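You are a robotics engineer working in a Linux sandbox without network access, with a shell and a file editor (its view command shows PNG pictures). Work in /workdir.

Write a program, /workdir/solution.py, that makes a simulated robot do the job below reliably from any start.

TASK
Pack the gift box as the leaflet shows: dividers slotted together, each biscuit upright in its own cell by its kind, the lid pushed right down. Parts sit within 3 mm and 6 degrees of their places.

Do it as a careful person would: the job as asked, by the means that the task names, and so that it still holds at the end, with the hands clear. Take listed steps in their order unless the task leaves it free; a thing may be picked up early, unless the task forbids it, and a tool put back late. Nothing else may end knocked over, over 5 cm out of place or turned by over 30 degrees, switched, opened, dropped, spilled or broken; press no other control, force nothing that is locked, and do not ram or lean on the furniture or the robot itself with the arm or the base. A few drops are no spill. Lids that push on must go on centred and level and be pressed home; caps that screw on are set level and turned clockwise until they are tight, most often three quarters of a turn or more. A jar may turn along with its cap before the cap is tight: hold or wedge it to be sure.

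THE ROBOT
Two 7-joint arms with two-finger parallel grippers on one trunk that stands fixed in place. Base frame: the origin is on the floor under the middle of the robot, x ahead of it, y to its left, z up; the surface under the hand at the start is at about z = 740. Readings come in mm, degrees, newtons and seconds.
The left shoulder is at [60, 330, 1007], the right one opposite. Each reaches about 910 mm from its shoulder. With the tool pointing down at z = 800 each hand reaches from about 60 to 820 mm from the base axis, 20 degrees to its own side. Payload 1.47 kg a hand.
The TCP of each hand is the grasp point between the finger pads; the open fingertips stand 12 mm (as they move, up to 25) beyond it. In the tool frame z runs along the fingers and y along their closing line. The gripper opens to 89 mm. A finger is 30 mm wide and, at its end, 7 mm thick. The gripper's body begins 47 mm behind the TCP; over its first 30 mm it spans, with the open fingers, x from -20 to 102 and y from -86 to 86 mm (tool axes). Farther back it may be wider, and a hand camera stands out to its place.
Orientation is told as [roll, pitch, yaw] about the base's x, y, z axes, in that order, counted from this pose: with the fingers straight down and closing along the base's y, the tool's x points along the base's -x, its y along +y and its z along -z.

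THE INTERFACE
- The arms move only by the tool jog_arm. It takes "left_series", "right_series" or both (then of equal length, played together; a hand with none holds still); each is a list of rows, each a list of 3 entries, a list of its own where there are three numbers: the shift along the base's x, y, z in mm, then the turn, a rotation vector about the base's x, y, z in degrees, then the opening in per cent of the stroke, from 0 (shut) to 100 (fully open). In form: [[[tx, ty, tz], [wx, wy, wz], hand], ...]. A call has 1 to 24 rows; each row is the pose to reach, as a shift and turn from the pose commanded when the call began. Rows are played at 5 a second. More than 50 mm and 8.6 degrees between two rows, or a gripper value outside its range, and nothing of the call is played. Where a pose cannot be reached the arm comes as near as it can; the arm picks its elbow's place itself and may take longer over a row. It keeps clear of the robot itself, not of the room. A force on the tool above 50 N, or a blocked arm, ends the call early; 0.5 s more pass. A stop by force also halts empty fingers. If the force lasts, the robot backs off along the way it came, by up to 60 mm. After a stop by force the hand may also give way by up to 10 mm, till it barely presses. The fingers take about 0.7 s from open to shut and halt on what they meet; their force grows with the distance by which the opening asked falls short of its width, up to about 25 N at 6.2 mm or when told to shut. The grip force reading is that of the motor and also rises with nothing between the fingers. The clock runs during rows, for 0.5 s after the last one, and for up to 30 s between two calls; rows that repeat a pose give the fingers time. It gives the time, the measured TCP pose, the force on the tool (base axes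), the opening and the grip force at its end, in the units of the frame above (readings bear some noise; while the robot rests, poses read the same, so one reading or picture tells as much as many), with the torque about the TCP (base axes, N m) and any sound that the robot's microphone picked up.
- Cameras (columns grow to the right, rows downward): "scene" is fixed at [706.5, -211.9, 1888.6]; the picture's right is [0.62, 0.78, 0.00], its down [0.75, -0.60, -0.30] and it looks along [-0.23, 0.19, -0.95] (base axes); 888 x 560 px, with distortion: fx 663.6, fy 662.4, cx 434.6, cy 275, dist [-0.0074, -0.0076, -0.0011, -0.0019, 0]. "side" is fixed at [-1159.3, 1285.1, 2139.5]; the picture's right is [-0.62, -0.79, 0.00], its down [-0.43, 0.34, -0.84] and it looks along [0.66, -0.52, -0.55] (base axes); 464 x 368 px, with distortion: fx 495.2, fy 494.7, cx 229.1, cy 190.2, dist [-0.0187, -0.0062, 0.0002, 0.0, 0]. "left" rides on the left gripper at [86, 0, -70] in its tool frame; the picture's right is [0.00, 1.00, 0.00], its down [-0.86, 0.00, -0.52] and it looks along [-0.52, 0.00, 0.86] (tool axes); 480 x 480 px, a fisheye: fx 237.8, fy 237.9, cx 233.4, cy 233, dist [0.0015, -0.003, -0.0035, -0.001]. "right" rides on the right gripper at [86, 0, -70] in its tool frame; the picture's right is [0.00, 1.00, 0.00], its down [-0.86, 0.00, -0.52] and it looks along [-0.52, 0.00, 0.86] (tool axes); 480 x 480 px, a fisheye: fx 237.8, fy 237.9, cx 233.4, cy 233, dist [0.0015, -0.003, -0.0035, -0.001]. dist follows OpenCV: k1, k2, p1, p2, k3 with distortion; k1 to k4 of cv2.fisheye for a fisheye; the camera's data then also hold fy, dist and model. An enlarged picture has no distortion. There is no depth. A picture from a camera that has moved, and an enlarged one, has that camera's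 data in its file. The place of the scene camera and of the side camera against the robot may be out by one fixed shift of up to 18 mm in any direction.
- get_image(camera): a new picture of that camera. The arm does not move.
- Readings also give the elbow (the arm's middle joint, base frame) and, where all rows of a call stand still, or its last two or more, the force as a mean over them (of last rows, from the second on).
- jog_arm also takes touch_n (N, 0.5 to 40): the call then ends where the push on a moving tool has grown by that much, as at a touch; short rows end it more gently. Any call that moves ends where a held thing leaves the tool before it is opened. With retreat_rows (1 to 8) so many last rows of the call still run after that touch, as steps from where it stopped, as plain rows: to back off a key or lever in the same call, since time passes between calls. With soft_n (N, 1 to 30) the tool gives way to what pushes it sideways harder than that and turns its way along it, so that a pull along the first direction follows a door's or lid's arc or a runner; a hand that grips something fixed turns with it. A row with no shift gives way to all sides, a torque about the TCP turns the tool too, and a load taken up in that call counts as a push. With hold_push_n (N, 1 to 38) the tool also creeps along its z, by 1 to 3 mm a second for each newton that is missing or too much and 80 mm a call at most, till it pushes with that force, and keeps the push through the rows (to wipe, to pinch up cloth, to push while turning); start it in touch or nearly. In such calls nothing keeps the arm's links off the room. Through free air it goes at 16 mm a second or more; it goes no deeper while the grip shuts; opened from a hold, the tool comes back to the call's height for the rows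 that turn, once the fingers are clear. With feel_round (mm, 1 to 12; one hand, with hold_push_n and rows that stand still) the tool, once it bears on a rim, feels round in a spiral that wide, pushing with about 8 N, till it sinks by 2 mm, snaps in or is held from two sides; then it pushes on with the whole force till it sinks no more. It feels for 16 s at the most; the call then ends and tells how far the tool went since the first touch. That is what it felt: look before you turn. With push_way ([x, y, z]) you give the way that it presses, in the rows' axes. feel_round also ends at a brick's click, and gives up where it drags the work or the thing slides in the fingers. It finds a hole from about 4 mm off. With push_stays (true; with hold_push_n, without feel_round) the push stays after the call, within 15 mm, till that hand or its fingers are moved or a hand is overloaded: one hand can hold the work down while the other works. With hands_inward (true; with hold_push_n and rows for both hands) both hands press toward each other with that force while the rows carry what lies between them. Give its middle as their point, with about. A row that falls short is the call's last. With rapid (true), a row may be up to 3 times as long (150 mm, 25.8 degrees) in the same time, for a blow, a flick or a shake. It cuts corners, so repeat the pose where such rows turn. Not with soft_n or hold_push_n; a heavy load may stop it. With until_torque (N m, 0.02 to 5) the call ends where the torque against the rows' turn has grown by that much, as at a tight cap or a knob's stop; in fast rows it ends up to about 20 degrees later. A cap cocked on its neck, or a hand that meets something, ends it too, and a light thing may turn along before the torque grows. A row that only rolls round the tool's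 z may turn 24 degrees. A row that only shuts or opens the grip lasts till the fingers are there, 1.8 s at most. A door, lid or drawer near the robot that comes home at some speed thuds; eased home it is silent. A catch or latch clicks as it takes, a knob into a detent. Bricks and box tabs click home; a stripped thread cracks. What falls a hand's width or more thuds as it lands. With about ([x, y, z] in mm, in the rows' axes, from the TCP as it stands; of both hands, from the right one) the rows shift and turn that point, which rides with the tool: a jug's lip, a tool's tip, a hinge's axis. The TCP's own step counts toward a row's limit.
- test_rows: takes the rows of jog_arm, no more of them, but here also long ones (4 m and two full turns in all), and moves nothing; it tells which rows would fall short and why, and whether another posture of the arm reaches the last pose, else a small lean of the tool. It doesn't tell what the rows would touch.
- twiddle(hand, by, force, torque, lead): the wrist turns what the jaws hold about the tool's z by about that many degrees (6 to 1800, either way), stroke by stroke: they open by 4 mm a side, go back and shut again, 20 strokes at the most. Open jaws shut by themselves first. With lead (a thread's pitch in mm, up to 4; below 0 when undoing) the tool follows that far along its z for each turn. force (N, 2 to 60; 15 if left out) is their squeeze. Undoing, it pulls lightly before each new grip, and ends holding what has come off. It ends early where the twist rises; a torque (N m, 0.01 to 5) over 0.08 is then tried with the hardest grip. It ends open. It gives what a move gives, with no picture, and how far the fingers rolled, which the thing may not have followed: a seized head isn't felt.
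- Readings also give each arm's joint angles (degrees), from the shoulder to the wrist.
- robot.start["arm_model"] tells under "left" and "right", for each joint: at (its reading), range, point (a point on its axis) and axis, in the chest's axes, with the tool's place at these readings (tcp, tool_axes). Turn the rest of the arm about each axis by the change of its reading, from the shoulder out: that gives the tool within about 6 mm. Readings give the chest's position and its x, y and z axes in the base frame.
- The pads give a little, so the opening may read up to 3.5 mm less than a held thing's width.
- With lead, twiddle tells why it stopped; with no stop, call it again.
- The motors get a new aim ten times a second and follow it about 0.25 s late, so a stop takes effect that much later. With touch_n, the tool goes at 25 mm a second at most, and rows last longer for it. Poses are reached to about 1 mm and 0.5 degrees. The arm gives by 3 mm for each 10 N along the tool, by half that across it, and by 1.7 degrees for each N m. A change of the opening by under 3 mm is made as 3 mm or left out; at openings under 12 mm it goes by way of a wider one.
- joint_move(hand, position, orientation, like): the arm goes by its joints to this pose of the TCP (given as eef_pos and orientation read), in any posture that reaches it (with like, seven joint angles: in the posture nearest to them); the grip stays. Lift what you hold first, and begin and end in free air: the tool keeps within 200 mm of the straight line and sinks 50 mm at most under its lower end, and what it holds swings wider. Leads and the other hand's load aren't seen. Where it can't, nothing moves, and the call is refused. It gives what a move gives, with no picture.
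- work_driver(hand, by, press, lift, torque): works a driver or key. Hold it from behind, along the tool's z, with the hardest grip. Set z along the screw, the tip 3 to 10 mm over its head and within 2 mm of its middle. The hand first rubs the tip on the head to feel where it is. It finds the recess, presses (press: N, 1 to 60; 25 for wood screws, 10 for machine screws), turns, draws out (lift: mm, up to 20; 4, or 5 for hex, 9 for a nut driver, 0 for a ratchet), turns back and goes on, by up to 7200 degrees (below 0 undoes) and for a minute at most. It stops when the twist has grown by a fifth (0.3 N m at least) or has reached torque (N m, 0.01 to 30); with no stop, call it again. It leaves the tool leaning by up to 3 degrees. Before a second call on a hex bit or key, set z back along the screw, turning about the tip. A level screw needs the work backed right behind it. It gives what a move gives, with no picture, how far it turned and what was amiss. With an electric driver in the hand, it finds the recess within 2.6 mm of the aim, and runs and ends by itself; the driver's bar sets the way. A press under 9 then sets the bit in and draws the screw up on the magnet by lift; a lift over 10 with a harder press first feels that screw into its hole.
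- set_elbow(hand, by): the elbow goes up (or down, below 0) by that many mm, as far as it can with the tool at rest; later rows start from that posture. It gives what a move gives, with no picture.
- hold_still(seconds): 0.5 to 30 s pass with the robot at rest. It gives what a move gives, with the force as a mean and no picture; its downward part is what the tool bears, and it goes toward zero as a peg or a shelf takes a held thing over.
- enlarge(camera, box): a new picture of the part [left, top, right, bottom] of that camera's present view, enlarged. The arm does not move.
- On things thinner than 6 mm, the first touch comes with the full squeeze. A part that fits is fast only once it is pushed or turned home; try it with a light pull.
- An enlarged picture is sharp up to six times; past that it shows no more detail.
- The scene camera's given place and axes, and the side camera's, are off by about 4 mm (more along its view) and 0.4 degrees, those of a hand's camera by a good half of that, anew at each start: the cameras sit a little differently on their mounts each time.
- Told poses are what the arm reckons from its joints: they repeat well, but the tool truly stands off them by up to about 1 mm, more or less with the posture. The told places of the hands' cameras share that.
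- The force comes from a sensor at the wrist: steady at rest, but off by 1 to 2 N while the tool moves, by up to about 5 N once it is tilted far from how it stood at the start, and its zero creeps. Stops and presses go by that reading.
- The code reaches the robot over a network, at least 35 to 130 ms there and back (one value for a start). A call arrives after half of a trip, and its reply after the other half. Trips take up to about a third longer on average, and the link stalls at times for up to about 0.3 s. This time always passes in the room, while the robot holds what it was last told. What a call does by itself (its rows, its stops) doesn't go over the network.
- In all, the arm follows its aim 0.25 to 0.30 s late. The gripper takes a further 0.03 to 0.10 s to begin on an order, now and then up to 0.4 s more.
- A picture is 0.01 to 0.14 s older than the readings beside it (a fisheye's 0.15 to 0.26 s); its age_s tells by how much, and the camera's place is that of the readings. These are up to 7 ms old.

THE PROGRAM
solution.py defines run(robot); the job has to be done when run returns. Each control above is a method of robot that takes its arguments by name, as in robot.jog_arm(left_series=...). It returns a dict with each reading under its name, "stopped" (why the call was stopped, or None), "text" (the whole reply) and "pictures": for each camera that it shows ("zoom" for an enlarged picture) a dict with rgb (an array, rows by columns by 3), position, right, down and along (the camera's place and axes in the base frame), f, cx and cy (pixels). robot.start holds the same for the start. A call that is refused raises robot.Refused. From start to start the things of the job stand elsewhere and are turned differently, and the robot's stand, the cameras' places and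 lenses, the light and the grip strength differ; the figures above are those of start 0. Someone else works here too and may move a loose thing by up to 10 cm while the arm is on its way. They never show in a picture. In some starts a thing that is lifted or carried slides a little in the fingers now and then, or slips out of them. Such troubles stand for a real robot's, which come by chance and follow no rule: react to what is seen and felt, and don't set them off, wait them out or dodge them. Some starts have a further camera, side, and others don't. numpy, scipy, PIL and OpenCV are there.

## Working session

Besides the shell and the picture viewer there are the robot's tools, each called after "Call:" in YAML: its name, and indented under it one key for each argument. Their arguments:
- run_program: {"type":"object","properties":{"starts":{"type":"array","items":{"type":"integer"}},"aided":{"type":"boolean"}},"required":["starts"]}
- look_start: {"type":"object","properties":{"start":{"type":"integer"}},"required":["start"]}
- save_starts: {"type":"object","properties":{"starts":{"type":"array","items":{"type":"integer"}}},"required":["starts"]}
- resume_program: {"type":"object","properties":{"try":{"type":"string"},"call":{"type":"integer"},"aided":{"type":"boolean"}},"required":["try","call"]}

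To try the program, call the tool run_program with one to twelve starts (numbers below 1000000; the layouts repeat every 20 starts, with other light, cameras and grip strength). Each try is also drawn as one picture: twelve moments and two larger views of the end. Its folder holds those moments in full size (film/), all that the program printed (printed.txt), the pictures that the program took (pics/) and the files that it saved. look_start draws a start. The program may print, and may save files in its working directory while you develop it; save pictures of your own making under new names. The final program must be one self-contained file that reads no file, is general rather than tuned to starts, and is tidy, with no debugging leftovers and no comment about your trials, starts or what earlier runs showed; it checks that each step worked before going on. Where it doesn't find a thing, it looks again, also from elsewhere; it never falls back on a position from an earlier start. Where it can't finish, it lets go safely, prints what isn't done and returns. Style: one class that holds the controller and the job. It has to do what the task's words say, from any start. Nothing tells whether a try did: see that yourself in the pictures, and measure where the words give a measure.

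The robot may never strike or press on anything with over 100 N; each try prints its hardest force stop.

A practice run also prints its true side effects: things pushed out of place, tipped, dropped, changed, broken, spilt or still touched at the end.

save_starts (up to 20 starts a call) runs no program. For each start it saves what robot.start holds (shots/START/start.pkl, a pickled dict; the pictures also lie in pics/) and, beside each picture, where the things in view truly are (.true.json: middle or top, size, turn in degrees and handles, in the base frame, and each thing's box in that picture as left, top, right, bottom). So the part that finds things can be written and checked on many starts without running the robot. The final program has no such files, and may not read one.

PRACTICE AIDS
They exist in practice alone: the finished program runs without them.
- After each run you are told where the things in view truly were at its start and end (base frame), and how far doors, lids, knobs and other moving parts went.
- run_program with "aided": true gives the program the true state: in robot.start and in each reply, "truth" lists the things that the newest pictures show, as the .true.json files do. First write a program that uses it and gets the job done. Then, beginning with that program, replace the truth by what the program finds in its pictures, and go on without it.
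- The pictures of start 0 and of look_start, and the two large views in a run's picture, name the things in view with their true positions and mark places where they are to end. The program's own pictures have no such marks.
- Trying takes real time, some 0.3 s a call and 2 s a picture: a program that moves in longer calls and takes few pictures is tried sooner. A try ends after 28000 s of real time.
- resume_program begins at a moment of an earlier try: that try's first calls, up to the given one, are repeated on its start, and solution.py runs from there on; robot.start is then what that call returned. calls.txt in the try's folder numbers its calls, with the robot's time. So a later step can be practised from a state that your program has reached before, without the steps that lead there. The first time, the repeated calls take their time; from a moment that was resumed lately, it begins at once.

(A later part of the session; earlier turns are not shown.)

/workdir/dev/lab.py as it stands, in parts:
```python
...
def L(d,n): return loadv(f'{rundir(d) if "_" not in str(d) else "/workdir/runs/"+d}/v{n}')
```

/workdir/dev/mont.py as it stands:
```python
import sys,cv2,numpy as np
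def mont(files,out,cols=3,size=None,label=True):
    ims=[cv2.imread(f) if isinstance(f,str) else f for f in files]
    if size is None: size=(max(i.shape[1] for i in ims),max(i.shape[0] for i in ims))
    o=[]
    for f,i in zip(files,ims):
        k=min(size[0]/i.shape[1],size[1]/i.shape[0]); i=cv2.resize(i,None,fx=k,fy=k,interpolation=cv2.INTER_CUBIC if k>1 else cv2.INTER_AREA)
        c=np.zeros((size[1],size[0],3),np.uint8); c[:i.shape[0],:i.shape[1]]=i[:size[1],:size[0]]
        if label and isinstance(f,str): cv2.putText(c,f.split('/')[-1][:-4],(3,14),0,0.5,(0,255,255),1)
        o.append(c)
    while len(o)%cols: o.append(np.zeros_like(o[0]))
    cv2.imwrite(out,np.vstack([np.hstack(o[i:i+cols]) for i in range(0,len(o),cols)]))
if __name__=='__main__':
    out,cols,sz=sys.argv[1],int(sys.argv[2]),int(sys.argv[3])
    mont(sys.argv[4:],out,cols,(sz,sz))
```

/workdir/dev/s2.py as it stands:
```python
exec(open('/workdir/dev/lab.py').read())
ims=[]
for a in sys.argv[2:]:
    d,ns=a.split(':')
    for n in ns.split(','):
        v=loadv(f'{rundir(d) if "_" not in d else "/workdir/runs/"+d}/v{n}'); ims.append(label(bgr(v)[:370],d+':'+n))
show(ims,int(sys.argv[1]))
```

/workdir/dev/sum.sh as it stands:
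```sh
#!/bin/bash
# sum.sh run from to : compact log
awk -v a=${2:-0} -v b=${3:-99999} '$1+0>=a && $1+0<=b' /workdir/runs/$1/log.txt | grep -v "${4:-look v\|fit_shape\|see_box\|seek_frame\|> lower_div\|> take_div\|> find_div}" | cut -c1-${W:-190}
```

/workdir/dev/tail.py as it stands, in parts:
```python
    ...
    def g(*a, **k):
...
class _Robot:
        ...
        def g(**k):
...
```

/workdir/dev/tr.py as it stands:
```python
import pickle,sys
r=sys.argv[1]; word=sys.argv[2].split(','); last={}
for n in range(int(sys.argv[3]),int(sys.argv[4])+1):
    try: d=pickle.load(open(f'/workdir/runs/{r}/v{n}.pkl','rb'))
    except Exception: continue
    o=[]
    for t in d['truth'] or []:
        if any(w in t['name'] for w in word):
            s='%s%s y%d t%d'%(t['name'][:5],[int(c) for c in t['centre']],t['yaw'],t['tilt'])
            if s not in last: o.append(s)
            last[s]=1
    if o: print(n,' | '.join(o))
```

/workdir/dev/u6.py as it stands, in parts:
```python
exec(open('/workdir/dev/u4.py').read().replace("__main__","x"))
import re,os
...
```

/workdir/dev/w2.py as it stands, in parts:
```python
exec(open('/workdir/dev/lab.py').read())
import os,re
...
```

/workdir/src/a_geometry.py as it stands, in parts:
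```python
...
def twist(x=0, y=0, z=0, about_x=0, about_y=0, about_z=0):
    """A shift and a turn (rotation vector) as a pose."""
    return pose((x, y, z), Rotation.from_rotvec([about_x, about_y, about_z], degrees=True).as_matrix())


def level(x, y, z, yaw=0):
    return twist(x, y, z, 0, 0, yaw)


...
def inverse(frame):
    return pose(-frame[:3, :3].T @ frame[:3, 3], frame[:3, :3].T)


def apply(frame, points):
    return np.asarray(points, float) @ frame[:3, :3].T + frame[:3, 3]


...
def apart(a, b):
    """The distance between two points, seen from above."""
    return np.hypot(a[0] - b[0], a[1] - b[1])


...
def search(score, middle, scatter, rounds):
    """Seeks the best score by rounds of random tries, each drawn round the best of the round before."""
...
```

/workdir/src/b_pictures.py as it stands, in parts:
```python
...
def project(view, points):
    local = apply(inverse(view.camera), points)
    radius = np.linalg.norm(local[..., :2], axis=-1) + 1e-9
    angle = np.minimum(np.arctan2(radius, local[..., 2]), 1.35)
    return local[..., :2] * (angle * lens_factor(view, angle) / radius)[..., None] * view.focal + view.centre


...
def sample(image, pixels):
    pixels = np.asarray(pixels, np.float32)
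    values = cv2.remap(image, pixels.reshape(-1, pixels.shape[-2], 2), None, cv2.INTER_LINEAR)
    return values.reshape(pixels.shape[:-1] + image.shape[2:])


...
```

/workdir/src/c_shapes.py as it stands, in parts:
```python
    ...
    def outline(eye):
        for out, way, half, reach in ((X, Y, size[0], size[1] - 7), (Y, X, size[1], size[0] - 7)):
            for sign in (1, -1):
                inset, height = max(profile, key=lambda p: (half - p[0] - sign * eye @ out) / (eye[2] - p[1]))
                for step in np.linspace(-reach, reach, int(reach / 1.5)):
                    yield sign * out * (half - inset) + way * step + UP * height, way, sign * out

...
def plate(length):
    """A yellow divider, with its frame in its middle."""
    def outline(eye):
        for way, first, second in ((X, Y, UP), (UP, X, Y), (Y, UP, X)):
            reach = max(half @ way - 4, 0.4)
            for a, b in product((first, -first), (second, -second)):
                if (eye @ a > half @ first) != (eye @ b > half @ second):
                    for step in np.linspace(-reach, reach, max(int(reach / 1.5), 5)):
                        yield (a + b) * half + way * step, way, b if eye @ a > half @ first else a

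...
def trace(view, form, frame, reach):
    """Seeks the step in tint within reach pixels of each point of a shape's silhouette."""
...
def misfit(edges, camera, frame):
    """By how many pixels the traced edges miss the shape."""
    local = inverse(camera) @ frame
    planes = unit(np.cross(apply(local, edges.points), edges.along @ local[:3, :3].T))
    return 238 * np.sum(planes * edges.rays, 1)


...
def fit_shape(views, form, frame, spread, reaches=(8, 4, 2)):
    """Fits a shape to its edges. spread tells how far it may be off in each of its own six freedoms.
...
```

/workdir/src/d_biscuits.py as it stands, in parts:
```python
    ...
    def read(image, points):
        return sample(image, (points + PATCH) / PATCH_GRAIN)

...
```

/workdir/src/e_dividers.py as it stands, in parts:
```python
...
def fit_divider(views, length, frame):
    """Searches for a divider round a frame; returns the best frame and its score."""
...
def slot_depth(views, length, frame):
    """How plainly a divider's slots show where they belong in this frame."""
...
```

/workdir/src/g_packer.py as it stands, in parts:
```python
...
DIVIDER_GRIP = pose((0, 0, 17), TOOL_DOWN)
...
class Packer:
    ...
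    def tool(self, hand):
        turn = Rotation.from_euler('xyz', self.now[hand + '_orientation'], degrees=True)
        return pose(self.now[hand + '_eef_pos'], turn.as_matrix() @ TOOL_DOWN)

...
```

```bash
cd /workdir && X="look v\|fit_shape\|see_box\|seek_frame\|> lower_div\|> take_div\|> find_div\|> stray_div\|fetch_div\|> insert_div\|check_div\|lower_div\|lift_elbow\|> meet\|pass_over\|> turn\|< meet"; for a in "106 70 150" "108 110 150" "105 145 200"; do set -- $a; echo "== $1"; W=150 dev/sum.sh 023_start$1 $2 $3 "$X" | sed 's/stopped in row.*/STOP/; s/ M \[[^]]*\]//'; python3 dev/tr.py 023_start$1 box,divider 15 36 | cut -c1-150; done; grep seek_div runs/023_start101/log.txt | sed -n 3,22p | cut -c1-150; python3 dev/s2.py 4 023_start101:21,22,23,24 023_start100:43,44,45 023_start103:21,43,44,45,27
```

```text
== 106
  73.8 < take_divider = T(0.2 0.0 17.1|0.0 t0.0)
  73.8 DROP right 1.0 [503.3, 54.5, 831.0]
  77.7 < insert_divider = False
  80.2 > find_box right v15
  80.2 < find_box = None
  82.0   seek_dividers v16 204.00 = [D(T(608.0 -232.9 762.0|177.0 t0.0) s0.75 b0.66) D(T(477.5 -219.6 762.0|90.0 t0.0) s0.63 b0.27) D(T(458.3 38.7 762
  82.0 < stray_divider = None
  88.9   seek_dividers v17 204.00 = [D(T(352.5 -211.9 762.0|90.0 t0.0) s1.08 b0.38) D(T(604.5 -217.9 762.0|0.0 t0.0) s0.74 b0.52)]
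  88.9 < find_divider = [right D(T(352.5 -211.9 762.0|90.0 t0.0) s1.08 b0.38)]
  99.5   size_up_divider [v18 v19 v20] 204.00 T(352.5 -211.9 762.0|-90.0 t0.0) = T(353.5 -212.6 761.3|-91.8 t1.0)
 103.2   call 58 right [353.7, -211.5, 778.6] [1.3, -0.5, -92.2] F [0.2, 0.1, 0.0] w 20.0 
 108.0 < take_divider = T(-0.0 0.0 17.3|0.0 t0.0)
 111.2   call 63 right [466.1, 58.1, 772.9] [0.1, -0.3, 1.8] F [-0.1, -0.5, 1.1] w 2.4 STOP
 116.0   call 64 right [466.2, 57.9, 772.5] [0.2, -0.4, 1.9] F [-0.1, -0.2, 0.5] w 2.4 STOP
 120.9 < insert_divider = True
 125.7   seek_dividers v23 204.00 = [D(T(603.3 -217.7 762.0|0.0 t0.0) s0.72 b0.51)]
 131.7   seek_dividers v24 204.00 = [D(T(602.1 -216.7 762.0|0.0 t0.0) s0.94 b0.64)]
 139.8   seek_dividers v25 204.00 = [D(T(604.2 -228.1 762.0|178.5 t0.0) s0.94 b0.67) D(T(471.8 30.2 762.0|174.0 t0.0) s0.76 b0.21) D(T(472.6 56.8 762.
 146.8   seek_dividers v26 204.00 = []
15 gift [467, 32, 761] y-178 t0 | long [354, -212, 762] y-92 t0 | long [465, 39, 756] y-5 t0 | short[415, -214, 762] y-92 t0 | short[446, -215, 762] y
21 long [467, 58, 814] y2 t1 | short[416, -214, 762] y-92 t0 | short[447, -215, 762] y-92 t0 | short[478, -216, 762] y-92 t0
22 gift [468, 32, 761] y-178 t0 | long [467, 58, 756] y2 t0 | long [467, 33, 756] y-6 t14
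36 long [466, 58, 756] y2 t0 | long [468, 6, 815] y2 t0
== 108
 112.7 < take_divider = T(-0.5 0.0 16.8|0.0 t0.0)
 112.7 DROP right 0.85 [456.4, 90.8, 830.0]
 116.4 < insert_divider = False
 118.9   seek_dividers v21 204.00 = [D(T(425.6 -12.8 762.0|96.0 t0.0) s1.10 b0.80) D(T(403.7 96.4 762.0|90.0 t0.0) s0.98 b0.26) D(T(436.2 22.5 762.0|9
 118.9 < stray_divider = D(T(425.6 -12.8 762.0|96.0 t0.0) s1.10 b0.80)
 127.7   size_up_divider [v22 v23 v24] 204.00 T(425.6 -12.8 762.0|-84.0 t0.0) = None
 131.1   seek_dividers v25 204.00 = [D(T(426.4 17.1 762.0|81.0 t0.0) s1.08 b0.73) D(T(403.7 88.6 762.0|88.5 t0.0) s0.93 b0.22)]
 131.1 < stray_divider = D(T(426.4 17.1 762.0|81.0 t0.0) s1.08 b0.73)
 140.0   size_up_divider [v26 v27 v28] 204.00 T(426.4 17.1 762.0|-99.0 t0.0) = T(428.5 26.7 773.3|103.3 t87.3)
 140.0 > scoop_divider right 204.00 T(428.5 26.7 773.3|103.3 t87.3) 0
 144.1   call 84 right [426.7, -45.2, 813.3] [0.1, -15.4, -91.2] F [0.4, 0.1, -0.2] w 31.8 
 148.4 < scoop_divider = T(80.0 0.0 19.3|-179.5 t87.4)
15 gift [430, 90, 761] y-91 t0 | long [245, -223, 762] y-92 t0 | long [405, 91, 815] y-91 t1 | short[307, -225, 762] y-92 t0 | short[338, -226, 762] y
16 long [404, 91, 756] y-91 t0
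21 long [428, 26, 772] y-91 t90 | short[308, -225, 762] y-92 t0 | short[339, -227, 762] y-92 t0 | short[370, -228, 762] y-92 t0
29 long [400, 0, 980] y0 t43
32 long [456, 89, 814] y-91 t1
33 long [456, 90, 756] y-91 t0
== 105
 147.1 < take_divider = T(0.0 0.0 16.8|0.0 t0.0)
 147.1 DROP right 1.0 [515.0, 44.7, 831.6]
 150.8 < insert_divider = False
 153.4   seek_dividers v27 153.00 = [D(T(501.5 31.5 762.0|1.5 t0.0) s1.18 b0.92) D(T(531.9 85.3 762.0|97.5 t0.0) s0.73 b0.35) D(T(482.3 72.7 762.0|99.
 153.4 < stray_divider = D(T(501.5 31.5 762.0|1.5 t0.0) s1.18 b0.92)
 162.5   size_up_divider [v28 v29 v30] 153.00 T(501.5 31.5 762.0|1.5 t0.0) = T(506.7 30.4 774.1|173.2 t87.8)
 162.5 > scoop_divider right 153.00 T(506.7 30.4 774.1|173.2 t87.8) 0
 165.8   call 98 right [564.3, 31.3, 790.4] [0.0, 7.4, 0.0] F [-0.4, -0.3, 0.6] w 31.8 STOP
 171.8 < scoop_divider = None
 174.8   seek_dividers v31 153.00 = [D(T(503.6 49.8 762.0|178.5 t0.0) s1.19 b0.97) D(T(535.4 55.2 762.0|100.5 t0.0) s0.77 b0.39) D(T(481.6 71.7 762.0|
 174.8 < stray_divider = D(T(503.6 49.8 762.0|178.5 t0.0) s1.19 b0.97)
 182.9   size_up_divider [v32 v33 v34] 153.00 T(503.6 49.8 762.0|-1.5 t0.0) = T(508.1 48.4 773.4|172.3 t88.3)
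 182.9 > scoop_divider right 153.00 T(508.1 48.4 773.4|172.3 t88.3) 0
 186.2   call 113 right [564.6, 47.9, 786.7] [-0.1, 7.4, -0.7] F [-0.4, -0.1, -0.1] w 31.8 
 190.8 < scoop_divider = T(54.4 0.0 20.2|179.8 t88.4)
15 gift [512, 45, 761] y-81 t0 | long [290, -265, 762] y-86 t0 | long [487, 41, 815] y-80 t1 | short[352, -261, 762] y-86 t0 | short[383, -259, 762] y
16 gift [513, 45, 761] y-80 t0 | long [488, 41, 756] y-80 t0
21 long [540, 47, 815] y-80 t1
22 gift [513, 44, 761] y-80 t0 | long [539, 50, 756] y-80 t0 | long [488, 40, 756] y-80 t0
27 short[506, 30, 774] y0 t91
31 gift [512, 46, 761] y-80 t0 | long [538, 51, 756] y-80 t2 | long [487, 42, 756] y-80 t0 | short[507, 48, 774] y-1 t91
35 long [537, 51, 756] y-80 t0 | short[399, 0, 980] y0 t45
 114.7   seek_dividers v21 204.00 = [D(T(448.7 102.3 762.0|87.0 t0.0) s1.00 b0.22)]
 120.5   seek_dividers v22 204.00 = [D(T(236.1 -217.2 762.0|90.0 t0.0) s1.13 b0.63) D(T(483.1 -152.2 762.0|7.5 t0.0) s0.90 b0.62)]
 126.3   seek_dividers v23 204.00 = [D(T(377.5 -169.8 762.0|12.0 t0.0) s0.61 b0.56)]
 134.4   seek_dividers v24 204.00 = [D(T(235.8 -219.2 762.0|93.0 t0.0) s1.16 b0.82) D(T(482.1 -162.2 762.0|9.0 t0.0) s0.87 b0.65) D(T(449.9 101.8 762.
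 149.4   seek_dividers v28 204.00 = [D(T(230.0 -222.3 762.0|90.0 t0.0) s1.11 b0.96) D(T(450.0 102.6 762.0|87.0 t0.0) s1.06 b0.31) D(T(300.3 -241.5 762
 156.6   seek_dividers v29 204.00 = [D(T(236.4 -215.9 762.0|91.5 t0.0) s1.13 b0.63) D(T(482.1 -152.2 762.0|9.0 t0.0) s0.90 b0.62)]
 161.8   seek_dividers v30 204.00 = [D(T(376.9 -165.4 762.0|10.5 t0.0) s0.62 b0.55)]
 168.9   seek_dividers v31 204.00 = [D(T(235.3 -218.9 762.0|93.0 t0.0) s1.16 b0.82) D(T(449.4 102.1 762.0|87.0 t0.0) s0.96 b0.21) D(T(481.6 -161.9 762
 191.3   seek_dividers v35 204.00 = [D(T(449.1 101.5 762.0|87.0 t0.0) s1.02 b0.22)]
 197.0   seek_dividers v36 204.00 = [D(T(236.2 -216.0 762.0|90.0 t0.0) s1.13 b0.64) D(T(482.7 -153.1 762.0|9.0 t0.0) s0.92 b0.63)]
 203.8   seek_dividers v37 204.00 = [D(T(378.1 -169.7 762.0|13.5 t0.0) s0.61 b0.57)]
 209.3   seek_dividers v38 204.00 = [D(T(235.4 -218.8 762.0|93.0 t0.0) s1.16 b0.82) D(T(449.5 102.2 762.0|87.0 t0.0) s0.92 b0.21) D(T(483.2 -162.9 762
 230.3   seek_dividers v42 204.00 = [D(T(449.3 101.5 762.0|87.0 t0.0) s1.02 b0.22)]
 237.0   seek_dividers v43 204.00 = [D(T(238.0 -216.1 762.0|91.5 t0.0) s1.13 b0.64) D(T(482.8 -154.3 762.0|7.5 t0.0) s0.91 b0.62)]
 242.0   seek_dividers v44 204.00 = [D(T(376.9 -166.4 762.0|10.5 t0.0) s0.61 b0.55)]
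 247.3   seek_dividers v45 204.00 = [D(T(236.5 -218.7 762.0|93.0 t0.0) s1.16 b0.82) D(T(450.6 102.3 762.0|87.0 t0.0) s0.95 b0.21) D(T(482.5 -159.7 762
 253.5   seek_dividers v46 204.00 = [D(T(238.1 -238.7 762.0|93.0 t0.0) s0.73 b0.34)]
 285.9   seek_dividers v52 153.00 = [D(T(298.4 -213.9 762.0|90.0 t0.0) s1.09 b0.47) D(T(471.5 -156.6 762.0|1.5 t0.0) s1.09 b0.71) D(T(330.4 -211.9 762
 322.0   seek_dividers v58 153.00 = [D(T(297.8 -212.7 762.0|90.0 t0.0) s1.09 b0.47) D(T(484.7 -151.0 762.0|1.5 t0.0) s1.08 b0.69) D(T(327.8 -212.7 762
 356.1   seek_dividers v64 153.00 = [D(T(297.7 -214.4 762.0|90.0 t0.0) s1.09 b0.44) D(T(469.9 -153.9 762.0|13.5 t0.0) s1.09 b0.69)]
```

View /workdir/v/m.png

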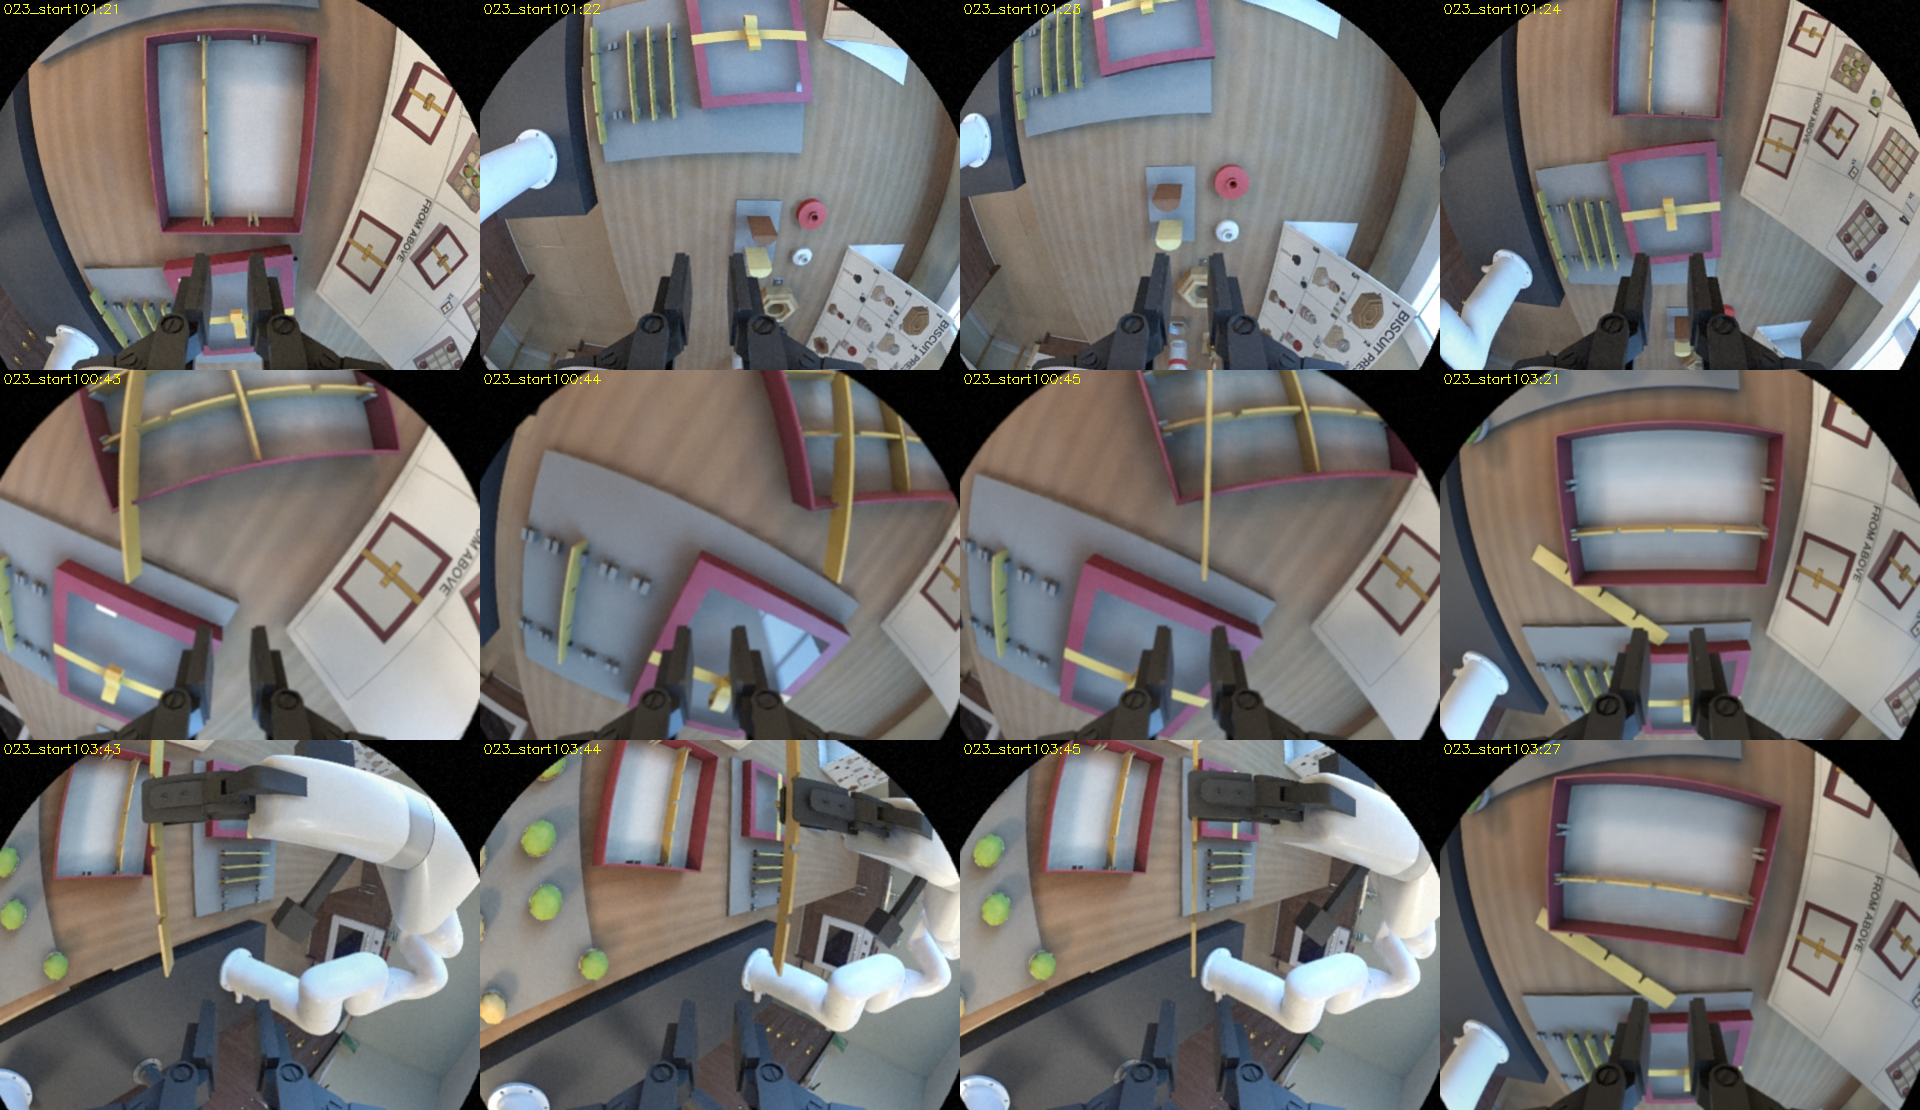

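```bash
cd /workdir && cat > dev/w3.py <<'E'
exec(open('/workdir/dev/lab.py').read())
import re
def cases(pat):
    for f in sorted(glob.glob(f'/workdir/runs/{pat}/log.txt')):
        r=f.split('/')[-2]
        for l in open(f):
            m=re.search(r'size_up_divider \[v(\d+) v(\d+) v(\d+)\] (\S+) T\((\S+) (\S+) (\S+)\|(\S+) t(\S+)\) = (.*)',l)
            if m: yield r,[int(m[i]) for i in (1,2,3)],float(m[4]),[float(m[i]) for i in range(5,10)],m[10]
def rough_of(views,c):
    if c[2]<900: return level(*c[:4])
    T=views[2].tool@inverse(twist(-40,0,-85))@inverse(DIVIDER_GRIP)
    x=apply(inverse(T),c[:3]); return T@level(x[0],0,0)
def truth_of(views,length,p):
    T=[t for t in views[2].truth or [] if ('long' if length>200 else 'short') in t['name']]
    return min(T,key=lambda t:np.linalg.norm(np.subtract(t['centre'],p))) if T else None
def parts(views,length,frame):
    out=[]
    ts=[trace(v,plate(length),frame,2) for v in views]
    seen=[];fit=[]
    for v,t in zip(views,ts):
        P,A,_=map(np.array,zip(*plate(length).outline(apply(inverse(frame),v.eye))))
        px=project(v,apply(frame,P)); ok=sample(v.free,px)>0.5
        seen.append(np.column_stack([P[ok,0],A[ok,0]])); g=np.abs(misfit(t,v.camera,frame))<1.2 if len(t.points) else np.zeros(0,bool)
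        fit.append(np.column_stack([t.points[g,0],t.along[g,0]]))
    seen=np.vstack(seen);fit=np.vstack(fit); b=np.linspace(-length/2,length/2,7)
    s=np.histogram(seen[seen[:,1]>0,0],b)[0]; f=np.histogram(fit[fit[:,1]>0,0],b)[0]
    e=[(np.sum((fit[:,1]==0)&(fit[:,0]*k>0)),np.sum((seen[:,1]==0)&(seen[:,0]*k>0))) for k in (-1,1)]
    return ' '.join('%2d'%(10*a/c) if c>5 else ' -' for a,c in zip(f,s)),' '.join('%d/%d'%x for x in e)
if __name__=='__main__':
  k=0
  for r,ns,length,c,res in cases(sys.argv[1]):
    normal=res!='None' and c[2]<900 and float(res.split(' t')[-1][:-1])<2 and abs(float(res.split()[2].split('|')[0])-761)<2 and apart(c,[float(res[2:].split()[0]),float(res.split()[1])])<5
    k+=normal
    if normal and k%8: continue
    views=[L(r,n) for n in ns]; rough=rough_of(views,c)
    fits = [fit_divider(views, length, rough @ twist(about_x=roll)) for roll in range(0, 180, 45)]
    f0,sc=max(fits,key=lambda f:f[1])
    f=fit_shape(views, plate(length), f0, (5, 5, 5, 20, 3, 3), (5, 3, 2)); g=f0 if f is None else f
    t=truth_of(views,length,g[:3,3]); sd=[slot_depth(views,length,g@twist(about_x=a)) for a in (0,180)]
    print(r[-3:],ns[0],int(length),'None' if res=='None' else 'ok  ','H' if c[2]>900 else ' ','err %5.1f'%np.linalg.norm(g[:3,3]-t['centre']) if t else 'err   ?  ','sc %.2f'%sc,'fs' if f is not None else '--','slot %.2f %.2f'%(max(sd),min(sd)),*parts(views,length,g),flush=True)
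E
python3 dev/w3.py '023_start10[0-3]' > /tmp/a.txt & python3 dev/w3.py '023_start1[01][4-9]' > /tmp/b.txt; python3 dev/w3.py '023_start11[01]' >> /tmp/b.txt; wait; cat /tmp/a.txt /tmp/b.txt
```

```text
100 29 153 ok     err   1.2 sc 0.83 fs slot 2.44 0.12  7  7  8  8  7  5 30/30 27/30
100 39 153 ok     err   1.1 sc 0.85 fs slot 2.94 0.10  8  8  8  8  9  9 8/25 30/30
100 43 153 None   err  38.0 sc 0.57 -- slot 0.10 0.06  6  9  6  5  2  0 5/30 0/30
100 47 153 ok     err   0.7 sc 0.74 fs slot 2.29 0.11  7  8  9  9  9 10 1/8 25/30
101 25 204 None   err 155.7 sc 0.40 -- slot 0.17 0.11  1  5  3  0  0  0 0/12 6/30
101 32 204 ok     err  67.3 sc 0.65 fs slot 0.99 0.09  8  9 10  9  4  0 30/30 0/30
101 39 204 ok     err  96.5 sc 0.63 fs slot 1.66 0.10  8  9 10  8  4  0 30/30 0/30
101 47 204 ok     err   2.1 sc 0.78 fs slot 1.02 0.15  9  8 10  9  8 10 4/5 30/30
101 53 153 ok     err   1.6 sc 0.83 fs slot 2.35 0.08  5  7  7  8  7  6 28/30 28/30
101 72 153 ok     err   1.7 sc 0.88 fs slot 1.04 0.09  9  9  9 10  9  8 29/30 26/30
105 18 204 ok     err   1.7 sc 0.83 fs slot 1.38 0.16 10  8 10  9  8  9 12/18 21/30
105 28 153 ok     err   0.8 sc 0.74 fs slot 1.64 0.07 10  9  7  5  4  6 25/25 15/25
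105 32 153 ok     err   1.3 sc 0.75 fs slot 1.56 0.06 10  8  7  5  4  6 25/25 15/25
110 28 204 ok     err   3.8 sc 0.81 fs slot 1.23 0.35  6  6  6  6  5  6 13/25 21/30
110 46 153 ok     err   1.1 sc 0.86 fs slot 2.09 0.10 10  9  8  6  6  8 30/30 22/30Traceback (most recent call last):
  File "/workdir/dev/w3.py", line 35, in <module>
    views=[L(r,n) for n in ns]; rough=rough_of(views,c)
                                      ~~~~~~~~^^^^^^^^^
  File "/workdir/dev/w3.py", line 11, in rough_of
    T=views[2].tool@inverse(twist(-40,0,-85))@inverse(DIVIDER_GRIP)
                                                      ^^^^^^^^^^^^
NameError: name 'DIVIDER_GRIP' is not defined
Traceback (most recent call last):
  File "/workdir/dev/w3.py", line 35, in <module>
    views=[L(r,n) for n in ns]; rough=rough_of(views,c)
                                      ~~~~~~~~^^^^^^^^^
  File "/workdir/dev/w3.py", line 11, in rough_of
    T=views[2].tool@inverse(twist(-40,0,-85))@inverse(DIVIDER_GRIP)
                                                      ^^^^^^^^^^^^
NameError: name 'DIVIDER_GRIP' is not defined
Traceback (most recent call last):
  File "/workdir/dev/w3.py", line 35, in <module>
    views=[L(r,n) for n in ns]; rough=rough_of(views,c)
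                                      ~~~~~~~~^^^^^^^^^
  File "/workdir/dev/w3.py", line 11, in rough_of
    T=views[2].tool@inverse(twist(-40,0,-85))@inverse(DIVIDER_GRIP)
                                                      ^^^^^^^^^^^^
NameError: name 'DIVIDER_GRIP' is not defined
```

```bash
cd /workdir && sed -i 's/^import re$/import re\nDIVIDER_GRIP = pose((0, 0, 17), TOOL_DOWN)/' dev/w3.py; python3 dev/w3.py '023_start10[23]' > /tmp/a.txt & python3 dev/w3.py '023_start10[5-9]' > /tmp/b.txt; python3 dev/w3.py '023_start11[01]' >> /tmp/b.txt; wait; cat /tmp/a.txt /tmp/b.txt
```

```text
102 26 204 None H err 252.4 sc 0.28 -- slot 0.30 0.17  1  1  6  5  6  6 0/30 1/10
102 31 204 None   err  56.8 sc 0.57 -- slot 0.14 0.13  7  5  4  5  2  1 0/22 0/25
102 38 204 ok     err   1.1 sc 0.82 fs slot 1.85 0.08 10  9  9  6  6  8 22/24 15/24
102 46 204 ok     err   0.5 sc 0.72 fs slot 1.74 0.25 10  9 10  7  6  5 5/7 6/30
102 53 204 ok     err  47.6 sc 0.68 -- slot 0.20 0.19  2  3  2  2  1  3 1/12 0/30
102 61 204 ok     err  64.6 sc 0.60 fs slot 1.37 0.11  0  3  8  9  8  7 2/16 27/30
102 69 204 ok     err  68.1 sc 0.61 fs slot 1.35 0.10  0  3  8  8  9  8 0/17 30/30
102 76 204 ok     err  64.0 sc 0.58 fs slot 0.74 0.06  0  2  5  6  9  8 0/0 27/30
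102 86 204 ok     err  84.6 sc 0.53 -- slot 0.12 0.08  0  2  2  4  7  3 0/4 0/30
102 96 204 None   err 206.6 sc 0.53 -- slot 0.10 0.08  0  5  5  1  4  4 0/1 2/30
103 24 204 ok     err   1.1 sc 0.81 fs slot 2.13 0.04 10  8  8  9  8  7 30/30 18/30
103 32 204 None   err 197.0 sc 0.39 -- slot 0.16 0.06  0  2  3  0  0  0 0/0 1/30
103 40 204 ok     err   1.0 sc 0.81 fs slot 2.71 0.04  8  8  9  9  7  6 25/25 6/25
103 43 204 None H err   0.7 sc 0.61 fs slot 0.23 0.22  9  3  5  8  8  8 0/0 20/30
103 51 204 ok     err   0.6 sc 0.81 fs slot 2.09 0.05  8  8  9  9  8  6 24/25 10/25
103 54 204 ok   H err   0.6 sc 0.60 fs slot 0.71 0.20  8  5  5  8  8  7 0/0 26/30
103 71 153 ok     err   1.9 sc 0.83 fs slot 3.04 0.06  6  7  8  8  7  6 22/30 26/30
105 28 153 ok     err   0.8 sc 0.74 fs slot 1.64 0.07 10  9  7  5  4  6 25/25 15/25
105 32 153 ok     err   1.3 sc 0.75 fs slot 1.56 0.06 10  8  7  5  4  6 25/25 15/25
105 35 153 ok   H err   1.2 sc 0.56 fs slot 0.69 0.10  1  2  7  7  9  8 22/30 21/30
106 29 204 None   err 291.3 sc 0.52 -- slot 0.10 0.09  1  3  3  1  3  4 0/2 1/30
106 33 204 ok     err   0.6 sc 0.73 fs slot 1.76 0.20  8  6  6  6  5  4 24/30 27/30
106 39 153 ok     err   1.4 sc 0.83 fs slot 2.66 0.08  6  7  8  8  7  5 25/25 19/25
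107 34 153 ok     err   0.8 sc 0.83 fs slot 2.29 0.06 10  9  8  9  8  8 25/25 17/25
107 37 153 ok   H err   1.0 sc 0.70 fs slot 0.85 0.12  1  5  9  8  8  9 19/25 16/25
108 12 204 ok     err   1.0 sc 0.80 fs slot 1.14 0.23 10  8 10  9  8  9 19/20 15/15
108 22 204 None   err  18.0 sc 0.63 -- slot 0.06 0.03  8  8  5  6  6  3 0/0 0/23
108 26 204 ok     err   1.6 sc 0.79 fs slot 1.85 0.04  8  8  8  8  8  8 18/25 23/23
108 29 204 ok   H err   1.0 sc 0.61 fs slot 1.00 0.13  1  6  9  9  8  8 24/30 25/30
109 23 204 ok     err   3.7 sc 0.82 fs slot 1.03 0.22  6  6  8  8  6  8 13/24 26/30
109 42 153 ok     err   1.3 sc 0.83 fs slot 2.04 0.05  7  9  7  8  8  7 30/30 30/30
109 46 153 ok     err   1.0 sc 0.86 fs slot 1.44 0.06  9  7  8  7  8 10 20/25 21/25
109 49 153 ok   H err   2.4 sc 0.71 fs slot 0.73 0.09 10  8  9  8  6  1 30/30 12/30
110 28 204 ok     err   3.8 sc 0.81 fs slot 1.23 0.35  6  6  6  6  5  6 13/25 21/30
110 46 153 ok     err   1.1 sc 0.86 fs slot 2.09 0.10 10  9  8  6  6  8 30/30 22/30
110 49 153 None H err   0.9 sc 0.67 fs slot 0.11 0.11  0  2  3  7  7 10 10/30 27/30
110 55 153 ok     err   3.1 sc 0.77 -- slot 0.86 0.12  4  4  4  4  2  1 3/30 20/30
110 61 153 None   err 199.5 sc 0.60 -- slot 0.12 0.11  2  4  1  4  4  4 5/30 3/30
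110 68 153 ok     err   1.6 sc 0.77 fs slot 1.09 0.10  5  4  3  7  8  9 9/30 24/30
110 75 153 ok     err   0.6 sc 0.76 fs slot 1.30 0.08  6  5  3  7  9 10 17/30 27/30
110 82 153 None   err 197.6 sc 0.61 -- slot 0.12 0.10  4  5  1  4  5  6 3/30 2/30
110 89 153 None   err  17.2 sc 0.77 -- slot 0.20 0.18  4  7  5  7  4  4 9/30 6/30
110 96 153 None   err   0.6 sc 0.79 fs slot 0.24 0.08 10  8  7  6  6  5 30/30 10/30
110 106 153 ok     err   2.5 sc 0.82 fs slot 0.49 0.11  5  4  5  6  6  7 25/30 13/30
110 115 153 ok     err   2.4 sc 0.79 fs slot 0.69 0.31  5  4  4  5  5  6 1/30 26/30
111 30 153 ok     err   1.2 sc 0.84 fs slot 3.04 0.09  7  9  8  9  9  7 29/30 28/30
111 41 153 ok     err   1.4 sc 0.89 fs slot 2.60 0.06  8  9  9  9  8  8 30/30 30/30
111 44 153 ok   H err   2.7 sc 0.46 fs slot 1.42 0.34  4  2  6  7  6  6 12/30 15/20
```

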